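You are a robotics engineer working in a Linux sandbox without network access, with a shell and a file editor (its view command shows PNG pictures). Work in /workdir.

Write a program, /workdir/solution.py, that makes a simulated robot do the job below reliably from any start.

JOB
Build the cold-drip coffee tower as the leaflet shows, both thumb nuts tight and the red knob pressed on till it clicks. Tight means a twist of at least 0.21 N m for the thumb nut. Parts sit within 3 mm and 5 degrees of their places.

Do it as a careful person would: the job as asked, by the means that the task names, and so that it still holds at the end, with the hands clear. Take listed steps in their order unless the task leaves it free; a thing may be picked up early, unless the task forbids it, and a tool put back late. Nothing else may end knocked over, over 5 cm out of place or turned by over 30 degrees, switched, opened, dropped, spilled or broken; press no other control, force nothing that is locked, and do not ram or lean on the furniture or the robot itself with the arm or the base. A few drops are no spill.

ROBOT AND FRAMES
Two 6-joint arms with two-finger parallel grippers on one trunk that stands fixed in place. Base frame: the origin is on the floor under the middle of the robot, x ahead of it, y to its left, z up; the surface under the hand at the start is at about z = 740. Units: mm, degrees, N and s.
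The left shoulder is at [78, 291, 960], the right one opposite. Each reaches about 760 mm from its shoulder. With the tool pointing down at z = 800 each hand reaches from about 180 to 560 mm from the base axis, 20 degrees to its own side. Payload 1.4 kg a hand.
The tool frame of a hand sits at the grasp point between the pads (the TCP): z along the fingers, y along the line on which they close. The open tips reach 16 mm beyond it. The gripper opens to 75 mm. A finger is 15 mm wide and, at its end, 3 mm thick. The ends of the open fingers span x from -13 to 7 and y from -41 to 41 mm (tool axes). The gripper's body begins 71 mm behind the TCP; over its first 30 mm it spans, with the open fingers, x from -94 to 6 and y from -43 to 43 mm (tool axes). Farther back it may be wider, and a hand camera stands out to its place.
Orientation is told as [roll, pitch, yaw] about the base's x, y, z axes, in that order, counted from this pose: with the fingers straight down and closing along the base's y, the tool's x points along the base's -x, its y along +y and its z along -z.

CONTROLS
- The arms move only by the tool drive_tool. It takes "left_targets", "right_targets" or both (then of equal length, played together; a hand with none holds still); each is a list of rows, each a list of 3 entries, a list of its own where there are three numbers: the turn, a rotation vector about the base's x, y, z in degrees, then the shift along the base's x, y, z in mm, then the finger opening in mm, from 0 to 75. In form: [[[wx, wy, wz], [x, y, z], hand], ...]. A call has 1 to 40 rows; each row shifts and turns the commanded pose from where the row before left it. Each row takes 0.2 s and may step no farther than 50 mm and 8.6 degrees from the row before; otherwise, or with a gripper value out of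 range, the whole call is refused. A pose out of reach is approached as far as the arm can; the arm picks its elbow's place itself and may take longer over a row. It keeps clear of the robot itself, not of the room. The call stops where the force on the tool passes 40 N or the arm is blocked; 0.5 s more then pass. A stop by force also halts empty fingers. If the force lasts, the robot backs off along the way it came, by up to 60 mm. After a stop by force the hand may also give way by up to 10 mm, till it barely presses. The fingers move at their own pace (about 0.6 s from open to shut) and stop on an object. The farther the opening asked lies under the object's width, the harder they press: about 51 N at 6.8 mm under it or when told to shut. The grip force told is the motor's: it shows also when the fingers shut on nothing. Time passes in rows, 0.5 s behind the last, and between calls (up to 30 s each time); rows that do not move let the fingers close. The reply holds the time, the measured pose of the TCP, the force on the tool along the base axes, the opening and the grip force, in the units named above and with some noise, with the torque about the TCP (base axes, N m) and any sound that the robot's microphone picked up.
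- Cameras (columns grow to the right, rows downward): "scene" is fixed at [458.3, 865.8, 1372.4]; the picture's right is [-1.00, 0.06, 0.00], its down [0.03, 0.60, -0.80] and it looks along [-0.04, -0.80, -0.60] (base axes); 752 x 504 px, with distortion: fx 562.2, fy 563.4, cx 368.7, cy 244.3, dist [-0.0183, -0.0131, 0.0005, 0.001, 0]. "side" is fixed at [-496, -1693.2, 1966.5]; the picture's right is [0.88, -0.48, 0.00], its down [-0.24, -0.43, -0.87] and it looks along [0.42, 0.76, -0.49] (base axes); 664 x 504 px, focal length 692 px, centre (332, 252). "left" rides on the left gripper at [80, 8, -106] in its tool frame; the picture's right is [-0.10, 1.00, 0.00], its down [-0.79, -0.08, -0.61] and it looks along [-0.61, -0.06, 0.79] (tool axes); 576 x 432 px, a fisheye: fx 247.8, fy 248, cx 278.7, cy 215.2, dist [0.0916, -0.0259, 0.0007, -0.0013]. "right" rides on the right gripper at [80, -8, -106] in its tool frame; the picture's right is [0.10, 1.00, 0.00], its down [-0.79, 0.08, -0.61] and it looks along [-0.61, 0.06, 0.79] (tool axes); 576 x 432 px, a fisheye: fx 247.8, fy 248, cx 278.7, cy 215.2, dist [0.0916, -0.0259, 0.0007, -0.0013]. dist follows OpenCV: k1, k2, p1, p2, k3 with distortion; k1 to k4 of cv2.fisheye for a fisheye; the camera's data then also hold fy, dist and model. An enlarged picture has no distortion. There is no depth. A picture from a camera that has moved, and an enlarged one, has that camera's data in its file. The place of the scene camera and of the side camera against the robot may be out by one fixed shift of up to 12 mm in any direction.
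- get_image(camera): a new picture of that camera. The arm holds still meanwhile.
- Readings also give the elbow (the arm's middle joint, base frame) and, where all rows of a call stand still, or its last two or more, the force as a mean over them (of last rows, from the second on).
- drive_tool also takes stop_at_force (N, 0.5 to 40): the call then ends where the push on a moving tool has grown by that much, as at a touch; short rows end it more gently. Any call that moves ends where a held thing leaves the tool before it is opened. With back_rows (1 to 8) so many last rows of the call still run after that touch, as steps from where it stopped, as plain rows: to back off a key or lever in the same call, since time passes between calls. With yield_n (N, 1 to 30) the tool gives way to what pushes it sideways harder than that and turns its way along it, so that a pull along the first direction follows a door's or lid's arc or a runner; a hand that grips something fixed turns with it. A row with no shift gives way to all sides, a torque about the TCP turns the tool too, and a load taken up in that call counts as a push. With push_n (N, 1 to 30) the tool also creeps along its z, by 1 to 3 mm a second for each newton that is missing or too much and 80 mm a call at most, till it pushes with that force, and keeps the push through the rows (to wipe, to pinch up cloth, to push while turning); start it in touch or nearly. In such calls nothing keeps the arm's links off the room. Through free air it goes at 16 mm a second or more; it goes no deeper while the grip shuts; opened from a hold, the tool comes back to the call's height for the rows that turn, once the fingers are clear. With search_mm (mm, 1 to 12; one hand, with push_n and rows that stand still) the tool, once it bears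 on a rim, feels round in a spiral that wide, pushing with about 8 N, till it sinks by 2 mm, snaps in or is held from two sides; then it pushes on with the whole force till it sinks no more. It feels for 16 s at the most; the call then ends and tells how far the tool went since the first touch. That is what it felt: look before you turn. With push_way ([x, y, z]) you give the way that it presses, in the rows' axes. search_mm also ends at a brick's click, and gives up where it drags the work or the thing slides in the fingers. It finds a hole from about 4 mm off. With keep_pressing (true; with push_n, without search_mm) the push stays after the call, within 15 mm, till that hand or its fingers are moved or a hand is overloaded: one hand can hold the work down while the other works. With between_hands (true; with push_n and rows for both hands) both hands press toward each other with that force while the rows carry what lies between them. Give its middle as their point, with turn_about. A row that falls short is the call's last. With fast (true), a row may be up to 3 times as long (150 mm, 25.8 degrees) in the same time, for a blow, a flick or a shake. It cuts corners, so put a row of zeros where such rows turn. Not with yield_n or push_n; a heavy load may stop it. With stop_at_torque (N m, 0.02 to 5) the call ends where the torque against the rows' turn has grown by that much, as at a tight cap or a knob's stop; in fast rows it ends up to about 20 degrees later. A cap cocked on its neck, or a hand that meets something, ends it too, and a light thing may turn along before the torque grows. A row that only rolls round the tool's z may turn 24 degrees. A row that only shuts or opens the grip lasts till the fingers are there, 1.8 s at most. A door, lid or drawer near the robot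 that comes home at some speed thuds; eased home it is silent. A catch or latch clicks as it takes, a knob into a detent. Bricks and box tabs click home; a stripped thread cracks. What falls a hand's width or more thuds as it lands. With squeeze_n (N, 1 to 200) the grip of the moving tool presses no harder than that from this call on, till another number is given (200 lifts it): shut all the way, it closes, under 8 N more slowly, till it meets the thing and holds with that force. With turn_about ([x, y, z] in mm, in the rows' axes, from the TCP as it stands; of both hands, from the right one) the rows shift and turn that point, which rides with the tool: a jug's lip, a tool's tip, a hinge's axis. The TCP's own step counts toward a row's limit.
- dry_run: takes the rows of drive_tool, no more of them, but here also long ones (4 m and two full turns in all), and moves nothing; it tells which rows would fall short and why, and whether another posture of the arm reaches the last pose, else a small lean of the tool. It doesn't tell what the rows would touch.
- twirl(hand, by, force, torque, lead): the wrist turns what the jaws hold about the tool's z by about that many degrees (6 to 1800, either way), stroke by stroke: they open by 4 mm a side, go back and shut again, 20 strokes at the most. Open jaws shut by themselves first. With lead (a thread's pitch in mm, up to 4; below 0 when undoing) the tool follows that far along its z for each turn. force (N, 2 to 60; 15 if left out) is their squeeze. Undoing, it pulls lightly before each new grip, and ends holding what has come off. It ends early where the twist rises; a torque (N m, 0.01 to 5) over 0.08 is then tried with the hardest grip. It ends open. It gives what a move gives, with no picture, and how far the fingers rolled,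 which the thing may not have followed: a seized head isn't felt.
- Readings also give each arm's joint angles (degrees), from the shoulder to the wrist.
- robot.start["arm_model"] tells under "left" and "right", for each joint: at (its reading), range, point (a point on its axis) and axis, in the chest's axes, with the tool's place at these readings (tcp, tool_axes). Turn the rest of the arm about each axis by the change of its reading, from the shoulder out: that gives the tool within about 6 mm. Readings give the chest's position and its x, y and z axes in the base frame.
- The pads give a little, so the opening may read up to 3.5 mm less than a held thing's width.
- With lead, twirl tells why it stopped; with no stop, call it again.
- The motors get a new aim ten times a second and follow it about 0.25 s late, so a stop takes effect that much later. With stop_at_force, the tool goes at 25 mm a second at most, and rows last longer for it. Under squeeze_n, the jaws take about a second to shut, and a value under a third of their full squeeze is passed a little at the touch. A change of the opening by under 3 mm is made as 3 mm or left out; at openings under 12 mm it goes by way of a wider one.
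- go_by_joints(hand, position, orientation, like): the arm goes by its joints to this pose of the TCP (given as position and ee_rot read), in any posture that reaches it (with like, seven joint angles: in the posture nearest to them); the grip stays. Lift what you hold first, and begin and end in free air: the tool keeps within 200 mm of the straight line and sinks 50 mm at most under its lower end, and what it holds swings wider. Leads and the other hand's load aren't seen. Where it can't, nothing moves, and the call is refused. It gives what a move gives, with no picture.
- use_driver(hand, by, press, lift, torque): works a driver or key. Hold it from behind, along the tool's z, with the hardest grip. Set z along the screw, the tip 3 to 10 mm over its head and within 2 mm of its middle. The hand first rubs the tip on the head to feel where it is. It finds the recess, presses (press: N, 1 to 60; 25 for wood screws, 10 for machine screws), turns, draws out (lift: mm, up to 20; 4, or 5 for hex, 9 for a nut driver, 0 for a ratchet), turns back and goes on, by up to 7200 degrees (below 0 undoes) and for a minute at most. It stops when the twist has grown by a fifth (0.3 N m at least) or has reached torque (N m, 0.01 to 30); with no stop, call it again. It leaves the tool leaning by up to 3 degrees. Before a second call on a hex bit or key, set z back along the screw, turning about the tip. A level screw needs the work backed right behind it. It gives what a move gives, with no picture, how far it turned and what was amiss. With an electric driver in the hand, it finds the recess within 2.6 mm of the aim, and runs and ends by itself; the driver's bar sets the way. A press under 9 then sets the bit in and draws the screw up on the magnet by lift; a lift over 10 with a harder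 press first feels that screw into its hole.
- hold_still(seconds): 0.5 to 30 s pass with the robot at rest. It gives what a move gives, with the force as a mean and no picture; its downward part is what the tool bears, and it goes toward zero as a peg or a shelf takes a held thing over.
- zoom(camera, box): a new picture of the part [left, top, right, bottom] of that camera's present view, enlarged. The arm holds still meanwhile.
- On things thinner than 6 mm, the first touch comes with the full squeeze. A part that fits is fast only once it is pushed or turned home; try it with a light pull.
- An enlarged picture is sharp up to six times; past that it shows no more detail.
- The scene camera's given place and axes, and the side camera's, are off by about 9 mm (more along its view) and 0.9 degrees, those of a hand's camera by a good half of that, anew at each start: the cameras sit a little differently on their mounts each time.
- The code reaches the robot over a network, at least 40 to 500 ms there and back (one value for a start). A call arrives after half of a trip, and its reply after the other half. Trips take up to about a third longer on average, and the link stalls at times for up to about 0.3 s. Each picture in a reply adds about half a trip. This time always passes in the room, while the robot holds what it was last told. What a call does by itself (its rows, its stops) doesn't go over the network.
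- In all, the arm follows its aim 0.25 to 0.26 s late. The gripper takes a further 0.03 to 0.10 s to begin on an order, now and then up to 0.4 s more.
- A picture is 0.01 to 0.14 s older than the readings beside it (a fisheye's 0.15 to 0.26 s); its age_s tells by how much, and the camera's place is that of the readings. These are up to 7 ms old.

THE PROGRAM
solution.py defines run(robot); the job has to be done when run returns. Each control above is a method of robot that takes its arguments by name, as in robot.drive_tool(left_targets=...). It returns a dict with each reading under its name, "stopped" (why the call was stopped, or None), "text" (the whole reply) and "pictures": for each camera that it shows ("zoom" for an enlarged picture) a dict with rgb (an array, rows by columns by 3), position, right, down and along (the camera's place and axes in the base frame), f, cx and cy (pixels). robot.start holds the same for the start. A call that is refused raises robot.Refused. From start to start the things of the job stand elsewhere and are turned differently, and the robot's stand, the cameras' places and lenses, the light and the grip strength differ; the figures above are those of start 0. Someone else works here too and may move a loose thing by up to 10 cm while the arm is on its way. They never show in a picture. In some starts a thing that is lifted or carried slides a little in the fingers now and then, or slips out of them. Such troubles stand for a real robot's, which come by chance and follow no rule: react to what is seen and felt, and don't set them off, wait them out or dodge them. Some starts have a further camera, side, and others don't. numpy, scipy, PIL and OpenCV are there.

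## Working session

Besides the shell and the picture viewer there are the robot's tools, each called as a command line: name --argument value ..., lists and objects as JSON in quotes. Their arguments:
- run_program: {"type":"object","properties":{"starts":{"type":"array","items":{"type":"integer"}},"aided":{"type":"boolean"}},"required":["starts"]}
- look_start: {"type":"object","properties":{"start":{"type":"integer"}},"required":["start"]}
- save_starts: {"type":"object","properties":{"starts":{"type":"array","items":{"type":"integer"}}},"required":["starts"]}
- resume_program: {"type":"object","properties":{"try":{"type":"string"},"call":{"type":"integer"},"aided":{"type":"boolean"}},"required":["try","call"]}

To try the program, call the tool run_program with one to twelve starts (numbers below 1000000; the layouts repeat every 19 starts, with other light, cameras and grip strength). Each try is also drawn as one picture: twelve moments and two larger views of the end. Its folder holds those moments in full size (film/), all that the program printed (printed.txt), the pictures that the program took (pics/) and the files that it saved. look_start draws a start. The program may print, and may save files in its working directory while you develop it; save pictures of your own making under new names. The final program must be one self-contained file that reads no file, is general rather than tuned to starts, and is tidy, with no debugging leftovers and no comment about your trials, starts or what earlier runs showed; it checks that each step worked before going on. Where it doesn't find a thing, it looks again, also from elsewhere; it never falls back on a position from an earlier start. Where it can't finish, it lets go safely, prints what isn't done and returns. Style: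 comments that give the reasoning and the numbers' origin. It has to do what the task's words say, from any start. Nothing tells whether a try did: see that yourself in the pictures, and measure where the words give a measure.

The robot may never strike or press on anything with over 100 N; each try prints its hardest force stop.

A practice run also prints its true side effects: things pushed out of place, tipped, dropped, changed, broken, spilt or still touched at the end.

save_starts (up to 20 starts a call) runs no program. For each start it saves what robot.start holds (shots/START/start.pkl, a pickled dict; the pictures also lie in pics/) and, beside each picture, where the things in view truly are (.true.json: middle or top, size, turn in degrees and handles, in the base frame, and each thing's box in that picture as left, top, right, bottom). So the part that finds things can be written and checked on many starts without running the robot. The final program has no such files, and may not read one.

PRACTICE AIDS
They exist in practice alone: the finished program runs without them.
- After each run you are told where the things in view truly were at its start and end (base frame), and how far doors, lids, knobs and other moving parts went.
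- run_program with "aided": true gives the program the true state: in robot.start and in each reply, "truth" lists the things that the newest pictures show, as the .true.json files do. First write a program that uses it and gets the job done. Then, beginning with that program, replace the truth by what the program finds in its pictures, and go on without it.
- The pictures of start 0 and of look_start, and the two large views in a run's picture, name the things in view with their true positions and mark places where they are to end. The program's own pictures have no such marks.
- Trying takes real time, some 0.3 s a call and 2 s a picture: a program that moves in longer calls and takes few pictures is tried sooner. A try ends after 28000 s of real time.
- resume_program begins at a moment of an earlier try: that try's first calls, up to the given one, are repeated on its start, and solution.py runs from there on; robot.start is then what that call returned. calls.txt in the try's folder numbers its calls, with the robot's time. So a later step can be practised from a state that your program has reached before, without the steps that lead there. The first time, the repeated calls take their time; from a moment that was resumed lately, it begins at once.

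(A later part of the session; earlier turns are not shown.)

```bash
cd /workdir; wc -l dev/src/*.py; ls dev; ls runs | tail -20
```

```text
    19 dev/src/00_head.py
   186 dev/src/10_geometry.py
   182 dev/src/20_shapes.py
   191 dev/src/30_chain.py
   174 dev/src/40_vision.py
   164 dev/src/45_search.py
   148 dev/src/50_arm.py
   255 dev/src/60_room.py
   165 dev/src/65_survey.py
   281 dev/src/70_plan.py
   206 dev/src/72_looking.py
   234 dev/src/75_hands.py
   451 dev/src/80_tower.py
  2656 total
__pycache__
build.py
c0.py
cal0.pkl
d1.py
d2.py
dim8.py
dims.py
dims2.py
dims3.py
dims4.py
dims5.py
dims6.py
dims7.py
ed.py
f1.py
ft.py
g1.py
hooks.py
k0.py
lay0.pkl
lay1.pkl
lay10.pkl
lay11.pkl
lay12.pkl
lay13.pkl
lay14.pkl
lay15.pkl
lay16.pkl
lay17.pkl
lay18.pkl
lay2.pkl
lay3.pkl
lay4.pkl
lay5.pkl
lay6.pkl
lay7.pkl
lay8.pkl
lay9.pkl
lg.sh
lib.py
log.txt
m1.py
m2.py
m3.py
m4.py
mock.py
mon.sh
mont.py
mv.py
o1.py
o2.py
o3.py
p1.py
p2.py
p3.py
p4.py
p5.py
q1.py
q2.py
q3.py
q4.py
q5.py
q6.py
q7.py
rp.py
rs.py
sol_drop.py
sol_run.py
sol_steps.py
src
src_ctx6
sv.py
t1.py
tr.py
v0.py
028_start21
028_start23
028_start24
028_start25
029_start10
030_start10
031_start10
031_start3
031_start5
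031_start7
032_start0
032_start20
032_start21
032_start25
032_start26
032_start27
032_start28
032_start29
032_start30
032_start31
```

```bash
cd /workdir; cat dev/src/80_tower.py
```

```text
# ---------------------------------------------------------------------------
# Putting parts on the tower. The fits leave half a millimetre and the chamfers
# catch one more, so each entry is steered by both hands' cameras.
# ---------------------------------------------------------------------------

def measure_tower(cell, view, but=None):
    """Fit the tower as one piece; if that fails, allow that it has been shoved."""
    base = cell.bodies["base"]
    parts = [body for body in cell.tower() if body.kind not in ("base", "mesh") and body is not but]
    for shift in (0, 4, 15):
        base.doubt(shift, shift / 2)
        if cell.measure(view, base, least=0.5 + shift / 100, riders=parts):
            return True
    return False


class Fitting:
    """The held part on its way down through its gates."""

    DRIVEN = False      # whether the part needs more than its weight to go home

    def __init__(self, arm, heading):
        self.arm, self.cell, self.body, self.heading = arm, arm.cell, arm.held, heading
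        self.step, self.base = STEPS[self.body.name], arm.cell.bodies["base"]
        self.support = self.cell.bodies[self.step.gates[0][0]]
        self.waiting = self.tool(self.step.gates[0][1] + 20)

    def withdraw(self):
        """Lift the hand straight up, to where it waited over the first gate."""
        arm = self.arm
        arm.trust()
        arm.go(raised(arm.pose(), max(self.waiting[2, 3] - arm.pose()[2, 3], 0)), step=10, stop_at_force=GUARD)

    def axis(self, height):
        """The point, at this height over the table, on the axis of what the part is to go on or in."""
        foot = STEPS[self.support.name].foot if self.support is not self.base else 0
        return carry(self.support.pose(), (self.step.x, 0, height - foot))

    def place(self, height):
        """The part's pose with its foot at this height on the axis."""
        return pose(self.axis(height), self.base.pose()[:3, :3])

    def tool(self, height):
        return self.arm.placing(self.place(height), self.heading)

    def foot(self):
        return self.body.pose()[:3, 3]

    def height(self):
        return self.foot()[2] - TABLE

    def frame(self, gate, wide=True):
        """Points round the gate and the part over it. A wide frame takes in both rods, as one alone is ambiguous."""
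        radius, top = max(self.body.shape.radius + 8, 35), min(self.body.shape.height + 10, 70)
        rods = carry(self.base.pose(), rectangle(-ROD - 10, ROD + 10, -5, 5, min(gate, ROD_TOP) - 25))
        return np.vstack([ring(radius, z) + self.axis(gate) for z in (-25, 5, top)] + [rods] * wide)

    def inspect(self, gate, doubt=0.7):
        """Measure the part against the tower with both cameras."""
        self.base.doubt(0.6, 0.4)
        seen = False
        for arm in (self.cell.other(self.arm), self.arm):
            view = self.cell.closeup(arm, np.vstack([self.frame(gate, arm is not self.arm), self.body.bounds(5)]))
            if measure_tower(self.cell, view):
                if self.support is not self.base:
                    self.cell.measure(view, self.support, most=4)
                seen |= measure_held(view, self.body, 0 if seen else doubt)
        log('inspect', self.foot() - self.axis(gate), 'lean', round(lean_of(self.body.pose()), 1), 'yaw', wrapped(yaw_of(self.body.pose()) - yaw_of(self.base.pose()), 180).round(1))
        if not seen:
            raise Trouble(f"the {self.body.kind} is not as it should be in the fingers")

    def centre(self, gate, over):
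        """Bring the foot over the gate. Each small move ends a little off by chance, so it may take a few."""
        for _ in range(5):
            miss = self.axis(gate) - self.foot() + (0, 0, over)
            if np.linalg.norm(miss * (1, 1, 0.3)) < 0.5:
                return
            self.arm.nudge(miss * 0.8, self.foot())
            log('centre', self.foot() - self.axis(gate))

    def square(self, gate):
        """Bring the part upright just over the gate, as the cameras see it."""
        for count in range(3):
            distance, angle = gap(self.arm.pose(), self.tool(gate + 4))
            if distance < 4 and angle < 1.3 + 0.3 * count:
                break
            self.arm.settle(self.tool(gate + 4), within=1, tries=2)
            self.inspect(gate)
        self.centre(gate, 2)

    def enter(self, gate):
        """Take the foot through a gate. A part that lands on the rim is lifted again, never forced."""
        sink = min(4.5, gate - self.step.foot + 1)
        for _ in range(10):
            self.square(gate)
            reply = self.arm.nudge(self.axis(gate - sink) - self.foot(), self.foot(), stop_at_force=GUARD)
            log('down', self.foot() - self.axis(gate), reply[self.arm.side + '_contact_force'])
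            self.inspect(gate)
            if self.height() < gate - min(2.2, sink - 2):
                return
            self.arm.nudge((0, 0, sink + 3.5), self.foot())
            self.inspect(gate)
        raise Trouble(f"the {self.body.kind} does not go in")

    def lower(self, height):
        """Go on down what guides the part, to this height."""
        for _ in range(4):
            self.arm.trust()
            reply = self.arm.go(self.tool(height), step=5, stop_at_force=GUARD)
            log('lowered', self.foot() - self.axis(height), reply[self.arm.side + '_contact_force'])
            if self.height() < height + 2.5:
                return
        raise Trouble(f"the {self.body.kind} sticks on its way down")

    def busy(self):
        """Poses that the working hand will pass through."""
        return [self.tool(height) for height in np.linspace(self.step.foot, self.step.gates[0][1] + 40, 4)]

    def post(self, gate, busy):
        """Send the other hand to watch the gate, or else out of the way."""
        other = self.cell.other(self.arm)
        if not watch(other, self.frame(gate, False), busy, self.arm.camera.pose()[:3, 3]):
            log('no observer')
            park(other)

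    def pass_gates(self):
        for count, (name, gate) in enumerate(self.step.gates):
            if count:
                self.lower(gate + 6)
            self.support = self.cell.bodies[name]
            self.post(gate, self.busy())
            self.inspect(gate, 2 if count else 4)
            if not count and self.has_slid():
                raise Trouble(f"the {self.body.kind} has slid in the fingers")
            self.enter(gate)

    def has_slid(self):
        """Whether the hand is too far off its planned pose to be sure of its room. Round the valve rod there is plenty."""
        distance, angle = gap(self.tool(0), self.arm.grip.tool(self.place(0), self.heading))
        return self.body.kind != "valve" and (distance > 6 or angle > 8)

    def seat(self):
        """Lower the part till it rests."""
        self.lower(self.step.foot + 2)
        for _ in range(3):
            reply = self.arm.nudge((0, 0, self.step.foot - 2 - self.height()), self.foot(), stop_at_force=6)
            log('seated', self.foot() - self.axis(self.step.foot), reply[self.arm.side + '_contact_force'])
            if self.height() < self.step.foot + 0.7:
                break

    def rest(self):
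        """The part's place on its support."""
        return inverse(self.support.pose()) @ pose(self.axis(self.step.foot), self.support.pose()[:3, :3])

    def let_go(self):
        rise = max(self.step.gates[0][1] + 12 - self.step.foot, lift_of(self.body, self.arm.grip))
        self.base.doubt(0.5, 0.3)
        release(self.arm, self.support, self.rest(), np.full(6, 0.3), rise)

    def find(self):
        """Measure the loose part at its place, with an open mind. It counts as lost if it is not about there."""
        cell, body = self.cell, self.body
        body.put(self.support, self.rest(), [1.5, 1.5, 3, 3, 3, 1])
        self.base.doubt(0.6, 0.4)
        for moved in (False, True):
            if moved:
                watch(cell.other(self.arm), body.bounds(5))
            seen = False
            for arm in (cell.other(self.arm), self.arm):
                view = cell.closeup(arm, np.vstack([self.frame(self.step.foot, arm is not self.arm), body.bounds(5)]))
                seen |= measure_tower(cell, view, but=body) and cell.measure(view, body, least=0.5)
            log('check', seen, twist_between(self.rest(), body.relative()), np.sqrt(np.diag(cell.belief.cov)[body.slot]))
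            if seen and self.height() > self.step.foot - 3:     # a lower fit has taken the support for the part
                return True
        body.lose()
        return False

    def in_place(self):
        """The task's 3 mm and 5 degrees. What it sits in centres the part, so only height and lean can be wrong."""
        return self.height() < self.step.foot + 3 and lean_of(self.body.pose()) < 5

    def regrip(self):
        """Take hold of the part again where it sits on the tower."""
        arm, body = self.arm, self.body
        T, lift = arm.grip.tool(self.place(self.height()), self.heading), lift_of(body, arm.grip)
        arm.jaws(gaping(arm.grip))
        arm.trust()
        arm.go(raised(T, lift), step=10, stop_at_force=GUARD)
        grasp(arm, body, arm.grip, inverse(body.pose()) @ T, (0, 0, -lift))

    def complete(self):
        """Finish the step, with the part held over its first gate or already on the tower."""
        if self.arm.held:
            self.pass_gates()
        elif self.DRIVEN or not self.in_place():
            self.regrip()
        else:
            return
        self.seat()
        self.let_go()
        if not (self.find() and self.in_place()):
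            raise Trouble(f"the {self.body.kind} does not sit in its place")


class Screwing(Fitting):
    """A thumb nut. The strokes are the program's own, as only it knows where the tool's axis truly is."""

    DRIVEN = True
    LEAD = 1.25 / 360   # mm per degree of the M8 thread
    START = 219.5       # the nut drops to this height before its thread takes
    FREE = 1950         # degrees that it surely turns freely, of the 2150 from there to the shelf
    TIGHT = 0.29        # N m; the task's 0.21 and 0.08 for the error of the reading. The tower spins at 0.6.

    def __init__(self, arm, heading):
        super().__init__(arm, heading)
        room = Room(arm, [self.body], alone=True)

        def possible(heading):
            T = self.hand(heading, self.START)
            return arm.leeway(arm.solve(T)) > 1.2 and abs(arm.solve(T)[5]) < 110 and room.clearance(T, 38) > 2

        # A stroke runs clockwise seen from above, over 150 degrees at the most.
        first = last = heading
        for _ in range(30):
            first += 5 * (first - last < 150 and possible(first + 5))
            last -= 5 * (first - last < 150 and possible(last - 5))
        self.first, self.span = first, max(first - last, 30)
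        self.turned, self.drag = 0, [0.03]
        log('stroke', first, last)

    def hand(self, heading, height):
        return self.arm.grip.tool(pose(self.axis(height)), heading)

    def sweep(self, start, end, press=0.0, rest=3):
        """Turn the hand about the rod between two points of the stroke. Returns whether nothing stopped it."""
        arm, turns = self.arm, np.linspace(start, end, int(abs(end - start) / 7.5) + 2)
        path = [arm.chain.tool(arm.solve(self.hand(self.first - turn, self.height() - press))) for turn in turns]
        reply = self.cell.drive({arm: between(arm.aim, path[0], 5, 6) + path[1:]}, rest)
        log('sweep', start, end, arm.force, arm.twist, arm.width)
        return not reply["stopped"]

    def go_back(self, end, turned):
        """Open at this point of the stroke, having turned so far; return to its beginning and measure the nut."""
        arm, cell = self.arm, self.cell
        height = max(min(self.height(), self.START) - turned * self.LEAD, self.step.foot)
        self.turned += turned
        arm.held = None
        arm.jaws(38)
        self.body.put(self.base, pose((self.step.x, 0, height)), [0.2, 0.2, 0.5, 0.3, 0.3, 0.1])
        arm.trust()
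        self.sweep(end, 0)
        self.base.doubt(0.6, 0.4)
        for each in (cell.other(arm), arm):
            view = cell.closeup(each, self.frame(ROD_TOP, each is not arm))
            if measure_tower(cell, view):
                cell.measure(view, self.body, least=0.5)
        log('nut at', self.body.relative()[:3, 3], self.turned, yaw_of(self.base.pose()))
        arm.settle(self.hand(self.first, self.height()), tries=2)

    def stroke(self, squeeze, step, patience):
        """Grip and turn by steps, till the twist has been up for so many of them. Returns the highest twist."""
        arm, end, twists = self.arm, 0, [0]
        arm.jaws(0, squeeze_n=squeeze)
        if not arm.holds():
            arm.jaws(38)
            self.body.lose()
            raise Trouble("the nut is not on its rod")
        while end < self.span and sum(twist > 0.1 for twist in twists) < patience and max(twists) < self.TIGHT:
            # For a second after a turn, the wrist's own friction still shows in the twist.
            last, end = end, min(end + step, self.span)
            if not self.sweep(last, end, *((2.5, 8) if squeeze == HARDEST else (1, 3))):
                break
            twists.append(arm.twist - np.median(self.drag))
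            if twists[-1] < 0.1:
                self.drag.append(arm.twist)
        self.go_back(end, end)
        return max(twists)

    def seat(self):
        """Run the nut down and tighten it. On the shelf, its twist grows by 0.017 N m per degree."""
        self.arm.nudge((0, 0, min(self.START - 1 - self.height(), 0)), self.foot(), stop_at_force=6)
        self.post(ROD_TOP, [self.hand(self.first - turn, self.START) for turn in np.linspace(0, self.span, 6)])
        self.go_back(self.first - self.heading, 0)
        while self.turned < 1.6 * self.FREE:
            # Pads that slip on a seated nut soon walk off it, so the steps are short where it may be home.
            near = self.turned + self.span > self.FREE or self.height() - self.span * self.LEAD < self.step.foot + 1
            if self.stroke(SQUEEZE, 20 if near else self.span, 1) > 0.1 and near:
                break
        for _ in range(5):
            twist = self.stroke(HARDEST, 4, 6)
            log('twist', twist, self.body.relative()[2, 3])
            if twist >= self.TIGHT and self.height() < self.step.foot + 2:
                return
        raise Trouble("the nut does not come tight")

    def let_go(self):
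        self.arm.trust()
        self.arm.go(raised(self.arm.pose(), 30), step=10, rest=0)


class Pressing(Fitting):
    """The knob. It slides onto the valve rod freely but for the last 2 mm."""

    DRIVEN = True
    MOST = 33   # N; push fits need 30 at the most, and a call stops at 40

    def seat(self):
        arm, cell = self.arm, self.cell
        self.lower(self.step.foot + 3)
        eased, since = raised(arm.aim, -2.5), len(cell.sounds)

        def clicked():
            return any(word in sound for sound in cell.sounds[since:] for word in ("snap", "click"))

        for _ in range(30):
            if clicked() or arm.force[2] > self.MOST:
                break
            # The soft arm turns part of a push aside, which could tip the tower, so it gives way to that.
            stopped = arm.nudge((*np.clip(0.4 * arm.force[:2], -1.5, 1.5), -2), self.foot(), rest=3)["stopped"]
            log('press', arm.force, self.height())
            if stopped:
                eased = arm.aim
                break
        cell.drive({arm: between(arm.aim, eased, 5, 6)})
        if not clicked():
            raise Trouble("the knob does not click")


def way_onto(cell, name):
    """A step's place on the tower, and how high over it the part has to come in."""
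    step = STEPS[name]
    return cell.bodies["base"].pose() @ pose((step.x, 0, step.foot)), step.gates[0][1] + 12 - step.foot


def mount_plan(cell, name):
    """The plan for this step, or None; and a function that plans it from any other start.

    Of two equal parts, the one that is easier to take gets the step's name.
    """
    (goal, rise), options = way_onto(cell, name), []
    for body in cell.things():
        if body.kind == cell.bodies[name].kind and body not in cell.tower():
            planner = Planner(cell, body)
            plan = planner.best(body.pose(), goal, rise)
            options.append((plan.score if plan else -gap(body.pose(), goal)[0], plan, planner))
    _, plan, planner = max(options, key=lambda option: option[0])
    cell.rename(planner.body, name)
    return plan, lambda start: planner.best(start, goal, rise)


def fetch(cell, name):
    """Get the step's part into a hand that can take it to its place. Returns that arm and its heading there."""
    for arm in cell.arms:
        if arm.held:
            heading = stance(Room(arm, [arm.held], alone=True), arm.grip, *way_onto(cell, name), arm.grip.width + 6)[1]
            if heading is None:
                raise Trouble(f"the {arm.side} arm cannot take the {arm.held.kind} to its place")
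            return arm, heading
    for _ in range(4):
        plan, finish = mount_plan(cell, name)
        if plan:
            log('plan', name, round(plan.score, 1), plan.arm.side, plan[2:])
            take(plan.arm, cell.bodies[name], plan.grip, plan.take)
            return plan.arm, plan.give
        if not relocate(cell, cell.bodies[name], finish=finish):
            make_room(cell, cell.bodies[name])
    raise Trouble(f"no arm can take the {cell.bodies[name].kind} to its place")


def mount(cell, name):
    """Put a part in its place. One that slips over the tower may well drop onto its place all the same."""
    arm, heading = fetch(cell, name)
    fitting = {"nut": Screwing, "knob": Pressing}.get(arm.held.kind, Fitting)(arm, heading)
    bring(arm, fitting.waiting, *fitting.busy())
    for tries_left in (2, 1, 0):
        try:
            return fitting.complete()
        except Trouble as trouble:
            log('TROUBLE fitting', trouble)
            fitting.withdraw()
            if not tries_left or (arm.held and fitting.has_slid()) or (fitting.body.lost and not fitting.find()):
                raise


# ---------------------------------------------------------------------------
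# The job
# ---------------------------------------------------------------------------

def free_hands(cell):
    """Stand any held part on the table, the right way up. The valve rod cannot stand, so it stays in the hand."""
    for arm in cell.arms:
        if arm.held and arm.grip not in usual_grips(arm.held):
            hand_over(arm)
    for arm in cell.arms:
        if arm.held and arm.held.kind != "valve":
            put_aside(arm)


def tidy(cell, name):
    """Before a step: find what is lost, right what has fallen, and have the bare base at its site."""
    free_hands(cell)
    for body in cell.bodies.values():
        if body.lost:
            seek(cell, body)
        for _ in range(4):
            if body.fallen() and (body.kind != "valve" or name == "valve"):
                pick_up(cell, body)
                free_hands(cell)
    if len(cell.tower()) == 1 and not at_site(cell):
        move_base(cell)


def carry_out(cell, name):
    """Do one step; after a mishap, sort things out and begin it again."""
    for tries_left in reversed(range(10)):
        checkpoint(cell, name)  # dev
        try:
            tidy(cell, name)
            return mount(cell, name)
        except Trouble as trouble:
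            log('TROUBLE', name, trouble)
            if not tries_left or cell.bodies[name] in cell.tower():
                raise


def clear_away(arm):
    """Take the hand out of the way. A part that it still holds is put aside, or at least lowered till it touches."""
    with contextlib.suppress(Trouble):
        if arm.held:
            put_aside(arm)
    with contextlib.suppress(Trouble):
        if arm.held:
            drop = arm.held.middle()[2] - TABLE
            arm.trust()
            arm.go(raised(arm.pose(), -drop), step=5, stop_at_force=6)
            release(arm, None, arm.held.pose(), ON_TABLE, drop)
        park(arm)


def run(robot):
    cell, steps = Cell(robot), list(STEPS)
    try:
        survey(cell)
        while steps:
            carry_out(cell, steps[0])
            log('DONE', steps[0])
            steps.pop(0)
    except Trouble as trouble:
        print(f"Stopped: {trouble}. Not done: {', '.join(steps)}.")
    for arm in cell.arms:
        clear_away(arm)
```

```bash
cd /workdir; cat dev/src/75_hands.py; cat dev/src/50_arm.py
```

```text
# ---------------------------------------------------------------------------
# Taking and setting down
# ---------------------------------------------------------------------------

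SQUEEZE = 40    # N; ample for parts of 100 g at most
HARDEST = 200   # lifts the limit on the squeeze
GUARD = 14      # N; a careful move ends at this push, which is just over the joints' friction


def grasp(arm, body, grip, hold, way):
    """Close in on a part and grip it. hold is the tool's pose in the part's axes, and way leads there from the hand."""
    def off(distance):
        return shifted(body.pose() @ hold, -distance * unit(way))

    def give_up(reason):
        arm.jaws(gaping(grip))
        arm.trust()
        arm.go(start)
        if not isinstance(body.parent, Arm):
            body.lose()
        raise Trouble(reason)

    start, planned = arm.pose(), body.pose()
    arm.jaws(gaping(grip))
    if not confirm(arm, body):
        give_up(f"the {body.kind} is not where it was")
    if gap(planned, body.pose())[0] > 20:
        raise Trouble(f"the {body.kind} has been moved")
    arm.settle(off(np.linalg.norm(way)), within=3)
    arm.trust()
    if arm.go(off(8), stop_at_force=GUARD)["stopped"] or not confirm(arm, body, 1):
        give_up(f"the fingers did not get round the {body.kind}")
    arm.settle(off(8))
    for _ in range(3):
        miss = off(0)[:3, 3] - arm.pose()[:3, 3]
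        log('take miss', miss)
        if np.linalg.norm(miss) < 1.2:
            break
        arm.nudge(miss)
    slip = twist_between(arm.pose(), off(0))
    arm.grip = grip
    arm.jaws(0, squeeze_n=SQUEEZE)
    log('closed', arm.width, slip)
    if not arm.holds():
        give_up(f"the fingers did not close well on the {body.kind}")
    # The jaws centre the part and square it, so only the error in the plane of the pads remains.
    arm.held = body
    body.put(arm, nudged(np.eye(4), slip * (1, 0, 1, 0, 1, 0)) @ inverse(hold), [0.25, 0.25, 0.25, 0.4, 0.4, 0.4])
    body.doubt_grip(1, 1.5)


def take(arm, body, grip, heading):
    """Grip a part from above and lift it clear."""
    T, lift = grip.tool(body.footing(), heading), lift_of(body, grip)
    hold = inverse(body.pose()) @ T
    bring(arm, raised(T, lift), T)
    grasp(arm, body, grip, hold, (0, 0, -lift))
    arm.trust()
    arm.go(raised(arm.pose(), lift), step=10)


def check_grip(arm):
    """Measure how the carried part now lies in the fingers."""
    if not measure_held(arm.cell.closeup(arm, arm.held.bounds(15)), arm.held, 3):
        raise Trouble(f"the {arm.held.kind} is not as it should be in the fingers")


def release(arm, parent, rest, sigma, rise):
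    """Open by a little, leave the part at this rest, and lift the hand off the way it came down."""
    body, arm.held = arm.held, None
    arm.jaws(min(OPEN, arm.grip.width + (4 if body.kind == "carafe" else 7)))      # the rods leave little room
    body.put(parent, rest, sigma)
    arm.trust()
    arm.go(raised(arm.pose(), rise), step=10, rest=0)


def set_down(arm, goal, heading):
    """Stand the held part on the table."""
    body, lift = arm.held, lift_of(arm.held, arm.grip)

    def over(height):
        return arm.placing(raised(goal, height), heading)

    bring(arm, over(lift), over(0))
    measure_held(arm.cell.closeup(arm, body.bounds(15)), body, 3)
    arm.settle(over(lift), within=3)
    arm.trust()
    if not arm.go(over(8), step=12, stop_at_force=GUARD)["stopped"]:
        arm.settle(over(8))
        arm.nudge((0, 0, -11), stop_at_force=6)
    log('set down at', body.pose()[:3, 3], lean_of(body.pose()))
    T = body.pose()
    release(arm, None, upright(*T[:2, 3], yaw_of(T)), ON_TABLE * 2, lift)
    if not confirm(arm, body):
        body.lose()
        raise Trouble(f"the {body.kind} does not stand where it was put")


def put_aside(arm):
    """Stand the held part on a free spot, where it can be gripped afresh."""
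    body, grip = arm.held, arm.grip
    room = Room(arm, [body], alone=True)
    for goal in free_spots(arm.cell, body, (420, arm.sign * 120), ()):
        heading = stance(room, grip, goal, lift_of(body, grip), gaping(grip))[1]
        if heading is not None:
            return set_down(arm, goal, heading)
    raise Trouble(f"there is no room to put the {body.kind} down")


def hand_over(giver):
    """Pass the held part to the other hand, which takes it by a usual grip."""
    cell, body, taker = giver.cell, giver.held, giver.cell.other(giver)
    T, grip, hold = meeting(giver)
    log('meeting', T[:3, 3], giver.solve(T), grip, taker.solve(T @ body.relative() @ hold))
    bring(giver, T)
    check_grip(giver)
    taker.jaws(gaping(grip))
    taking = body.pose() @ hold
    if not any(cell.travel(taker, taking @ pose((0, 0, -STANDOFF)), margin) for margin in (18, 8)):
        raise Trouble(f"the {taker.side} arm finds no way")
    grasp(taker, body, grip, hold, STANDOFF * taking[:3, 2])
    giver.held = None
    giver.jaws(min(OPEN, giver.grip.width + 8))
    giver.trust()
    giver.go(giver.pose() @ pose((0, 0, -STANDOFF)), step=8)
    check_grip(taker)


def pick_up(cell, body):
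    """Take a fallen part as it lies, so that the other hand can then take it the right way up."""
    options, footing = [], body.footing()
    for arm, grip in itertools.product(cell.arms, fallen_grips(body)):
        room = Room(arm, [body], alone=True)
        for heading in grip.headings(footing):
            score, _ = stance(room, grip, footing, lift_of(body, grip), gaping(grip), [heading])
            options += [(score, arm, grip, heading)] * bool(np.isfinite(score))
    for _, arm, grip, heading in sorted(options, key=lambda option: -option[0]):
        if second_holds(grip, inverse(grip.tool(footing, heading)) @ body.pose(), body):
            log('pick up', body.name, arm.side, grip, heading)
            return take(arm, body, grip, heading)
    make_room(cell, body)


def relocate(cell, body, avoid=(), finish=None):
    """Move a part to a free spot. Returns False if there is no way to."""
    plan, goal = fetch_plan(Planner(cell, body), avoid, finish)
    if plan is None:
        return False
    log('relocate', body.name, body.pose()[:2, 3], goal[:2, 3], yaw_of(goal), plan.score, plan.arm.side, plan[2:])
    take(plan.arm, body, plan.grip, plan.take)
    set_down(plan.arm, goal, plan.give)
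    return True


def make_room(cell, body):
    """For a part that no hand can get at: move a loose one from beside it, the nearest that can be moved."""
    points = body.balls()[:, :2]
    loose = [other for other in cell.things() if other.name in STEPS and other.kind != "valve"
             and other is not body and other not in cell.tower() and not other.fallen()]
    gaps = {other: other.distance(points).min() for other in loose}
    if not any(relocate(cell, other) for other in sorted(loose, key=gaps.get) if gaps[other] < 70):
        raise Trouble(f"the {body.kind} is out of reach")


# ---------------------------------------------------------------------------
# Bringing the base to its site
# ---------------------------------------------------------------------------

def at_site(cell):
    T = cell.bodies["base"].pose()
    return (np.abs(T[:2, 3] - cell.site[:2, 3]) < 12).all() and abs(wrapped(yaw_of(T) - yaw_of(cell.site), 180)) < 6


def move_base(cell):
    """Clear the base's way, take it by both rods and skim it over the top, so that it cannot fall."""
    base = cell.bodies["base"]
    while (found := base_way(cell))[1]:
        way, parts = found
        if not any(relocate(cell, body, way) for body in sorted(parts, key=lambda body: -body.shape.height)):
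            make_room(cell, parts[0])
    holds = rod_holds(cell, found[0])
    if holds is None:
        raise Trouble("the base is out of reach")

    def both(poses, **options):
        for arm in cell.arms:
            arm.trust()
        return cell.drive({arm: [arm.chain.tool(arm.solve(T)) for T in poses(arm)] for arm in cell.arms}, **options)

    def behind(T):
        """30 mm back from the rod, level."""
        return shifted(T, -30 * unit(T[:3, 2] * (1, 1, 0)))

    def confirm_base(doubt):
        if not any([confirm(arm, base, doubt) for arm in cell.arms]):
            base.lose()
            raise Trouble("the base is not where it was")

    planned = base.pose()
    for arm in cell.arms:
        arm.opening = 34
        bring(arm, behind(holds[arm][0]))
    confirm_base(3)
    if gap(planned, base.pose())[0] > 15:
        raise Trouble("the base has been moved")
    change = base.pose() @ inverse(planned)
    for _ in range(2):
        both(lambda arm: between(arm.pose(), change @ holds[arm][0], 10, 6))
    for arm in cell.arms:
        cell.measure(cell.closeup(arm, carry(arm.pose(), ring(40, 0))), base)
    change = base.pose() @ inverse(planned)
    for arm in cell.arms:
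        arm.settle(change @ holds[arm][0])
        arm.opening = 0
    cell.drive({arm: [arm.aim] for arm in cell.arms}, rest=6, squeeze_n=20)
    log('rods', [arm.width for arm in cell.arms])
    if all(3 < arm.width < 11 for arm in cell.arms):
        # The load pulls each hand down by 4 mm, so 8 mm up just takes the weight off the top.
        count = len(found[0])
        paths = {arm: [shifted(T, (change @ poses[0] - poses[0])[:3, 3] * (1 - i / (count - 1)))
                       for i, T in enumerate(poses)] for arm, poses in holds.items()}
        both(lambda arm: [raised(T, 8) for T in paths[arm][:1] + paths[arm]] + [raised(paths[arm][-1], z)
                                                                                 for z in (8, 5, 2, 0)])
        rods = [carry(arm.pose(), PADS)[:2] for arm in cell.arms]
        x, y = rods[0] - rods[1]
        log('moved', rods, [arm.width for arm in cell.arms])
        base.put(None, upright(*np.mean(rods, axis=0), np.degrees(np.arctan2(y, x))), ON_TABLE * (4, 4, 1, 1, 1, 3))
    for arm in cell.arms:
        arm.opening = 34
    cell.drive({arm: [arm.aim] for arm in cell.arms})
    both(lambda arm: between(arm.pose(), behind(arm.pose()), 10, 6))
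    confirm_base(1)
    if not at_site(cell):
        raise Trouble("the base is not at its site")
# ---------------------------------------------------------------------------
# The arms
# ---------------------------------------------------------------------------

class Arm:
    """One arm. Its methods take and give true poses; only read and aim are as the motors tell.

    The true joint angles differ from the read ones by an offset, a part that grows with
    the angle (sag), and play that changes as the joint moves; and the arm's foot sits
    shifted and leaning. The belief holds all four.
    """

    MIDDLE = np.array([0, 10, 100, 40, 0, 0])               # angles of a usual working posture
    SAG = np.array([0, 0.25, 0, -0.25, -0.4, 0])            # degrees per radian that gravity adds, as measured
    PLAY = np.array([0.15, 0.15, 0.15, 0.3, 0.3, 0.3])      # what the other errors leave unexplained

    def __init__(self, cell, side):
        start, belief = cell.robot.start, cell.belief
        self.cell, self.side, self.sign = cell, side, 1 if side == "left" else -1
        self.chain = Chain(start["arm_model"][side], start["chest position"])
        self.offset, self.sag = belief.add([0.8, 1, 0.8, 2.5, 2.5, 3.5]), belief.add([0.25] * 6)
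        self.play, self.mount = belief.add(self.PLAY), belief.add([9, 4, 2.5, 0.4, 1.2])
        self.angles = self.chain.angles(self.chain.start)[0]
        self.note(start)
        self.aim, self.opening, self.held, self.grip = self.read, OPEN, None, None
        self.camera = Camera(self, start["pictures"][side])
        self.fingers = Frame(belief)
        self.fingers.put(self, np.eye(4), [0.1, 0.1, 0.1, 0.05, 0.05, 0.05])

    def note(self, reply):
        roll, pitch, yaw = reply[self.side + "_ee_rot"]
        R = rot((0, 0, yaw)) @ rot((0, pitch, 0)) @ rot((roll, 0, 0)) @ DOWN
        self.note_pose(pose(reply[self.side + "_position"], R))
        self.width, self.twist = reply[self.side + "_grip_width"], reply[self.side + "_torque"][2]
        self.force = np.array(reply.get(self.side + "_mean force", reply[self.side + "_contact_force"]))

    def note_pose(self, read):
        angles = self.chain.angles(read)[0]
        self.cell.belief.fade(self.play, np.exp(-np.abs(angles - self.angles) / 15), self.PLAY)
        self.read, self.angles = read, angles

    def error(self, angles, mean):
        return mean[self.offset] + mean[self.play] + (self.SAG + mean[self.sag]) * np.radians(angles - self.MIDDLE)

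    def footing(self, mean):
        """Where the mount's errors carry the arm as a whole."""
        return nudged(pose(self.chain.foot), np.r_[mean[self.mount], 0]) @ pose(-self.chain.foot)

    def tool(self, angles, mean=None):
        mean = self.cell.belief.mean if mean is None else mean
        return self.footing(mean) @ self.chain.tool(angles + self.error(angles, mean))

    def pose(self, mean=None):
        return self.tool(self.angles, mean)

    def slots(self):
        return np.r_[self.offset, self.sag, self.play, self.mount]

    def doubt(self, shift, turn):
        """The tool may be off by more than its play explains: the shift by the arm, the turn by the wrist."""
        self.cell.belief.loosen(self.play, np.repeat([shift / 8, turn / 2], 3))

    def holds(self):
        """Whether the jaws stand at the width of the gripped part; the pads give by up to 3.5 mm."""
        return -5 < self.width - self.grip.width < 2.5

    def placing(self, place, heading):
        """The tool pose, at this heading, that holds the held part upright at the place. A slab takes its turn too."""
        hand = inverse(self.held.relative())
        turn = heading - np.degrees(np.arctan2(-hand[0, 1], hand[1, 1]))
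        if self.held.shape.slab:
            turn += wrapped(yaw_of(place) - turn, 180)
        return pose(place[:3, 3], rot((0, 0, turn))) @ hand

    def solve(self, T):
        """The angles, as they would be read, that bring the tool truly to T."""
        mean = self.cell.belief.mean
        true = self.chain.angles(inverse(self.footing(mean)) @ T)[0]
        return true - self.error(true - self.error(true, mean), mean)

    def leeway(self, angles):
        """Degrees to the nearest joint limit. Under 15 degrees of bend the elbow counts as stretched."""
        return min((angles - self.chain.low).min(), (self.chain.high - angles).min(), angles[2] - 15)

    def rows(self, path):
        """Rows that take the aim through these read poses."""
        rows = []
        for T in path:
            turn, shift = rotvec(T[:3, :3] @ self.aim[:3, :3].T), T[:3, 3] - self.aim[:3, 3]
            rows.append([turn.tolist(), shift.tolist(), float(self.opening)])
            self.aim = T
        return rows

    def line(self, T, step=25):
        """Read poses on the straight way from the aim to the true pose T."""
        return between(self.aim, self.chain.tool(self.solve(T)), step, 6)

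    def go(self, T, step=25, rest=2, **options):
        return self.cell.drive({self: self.line(T, step)}, rest, **options)

    def trust(self):
        """Count further moves from where the tool is, which takes out the soft joints' droop."""
        self.aim = self.read

    def settle(self, T, within=1.5, tries=3):
        """Bring the tool to T in free air. Friction leaves each try about a millimetre off."""
        for _ in range(tries):
            distance, angle = gap(self.pose(), T)
            if distance < within and angle < within:
                return
            self.trust()
            self.go(T)

    def nudge(self, shift, point=None, **options):
        """Shift a point that rides with the tool by the first three joints alone.

        The wrist sticks over its first 0.6 degrees, which would spoil a small move by 2 mm.
        """
        point = np.zeros(3) if point is None else carry(inverse(self.pose()), point)
        angles, steps = self.chain.angles(self.aim)[0], np.eye(6)[:3]
        slopes = [carry(self.chain.tool(angles + step), point) - carry(self.aim, point) for step in 0.01 * steps]
        angles += 0.01 * np.linalg.solve(np.transpose(slopes), shift) @ steps
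        return self.cell.drive({self: between(self.aim, self.chain.tool(angles), 3, 6)}, **options)

    def jaws(self, opening, **options):
        self.opening = opening
        return self.cell.drive({self: [self.aim]}, 2, **options)

    def vantage(self, target, heading, dip, distance):
        """The tool pose from which the hand's camera looks at the target along this heading and dip.

        The sight line runs 18 degrees off the tool's z, clear of the fingertips at 33.
        """
        R = attitude(heading, 72 - dip)
        eye = target - distance * rot((0, 0, heading)) @ rot((0, dip, 0))[:, 0]
        return pose(eye - R @ self.camera.relative()[:3, 3], R)

    def bearing(self, point):
        """The heading along which the arm reaches straight out to the point."""
        return np.degrees(np.arctan2(*(point[:2] - self.chain.foot[:2])[::-1]))

    def balls(self, T=None, opening=None):
        """Hand and links as the other arm has to avoid them, with a margin for both arms' errors."""
        T = self.pose() if T is None else T
        hand = hand_balls(self.opening if opening is None else opening)
        return np.vstack([carry_balls(T, hand), self.chain.balls(self.chain.angles(T)[0])]) + (0, 0, 0, 12)
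```

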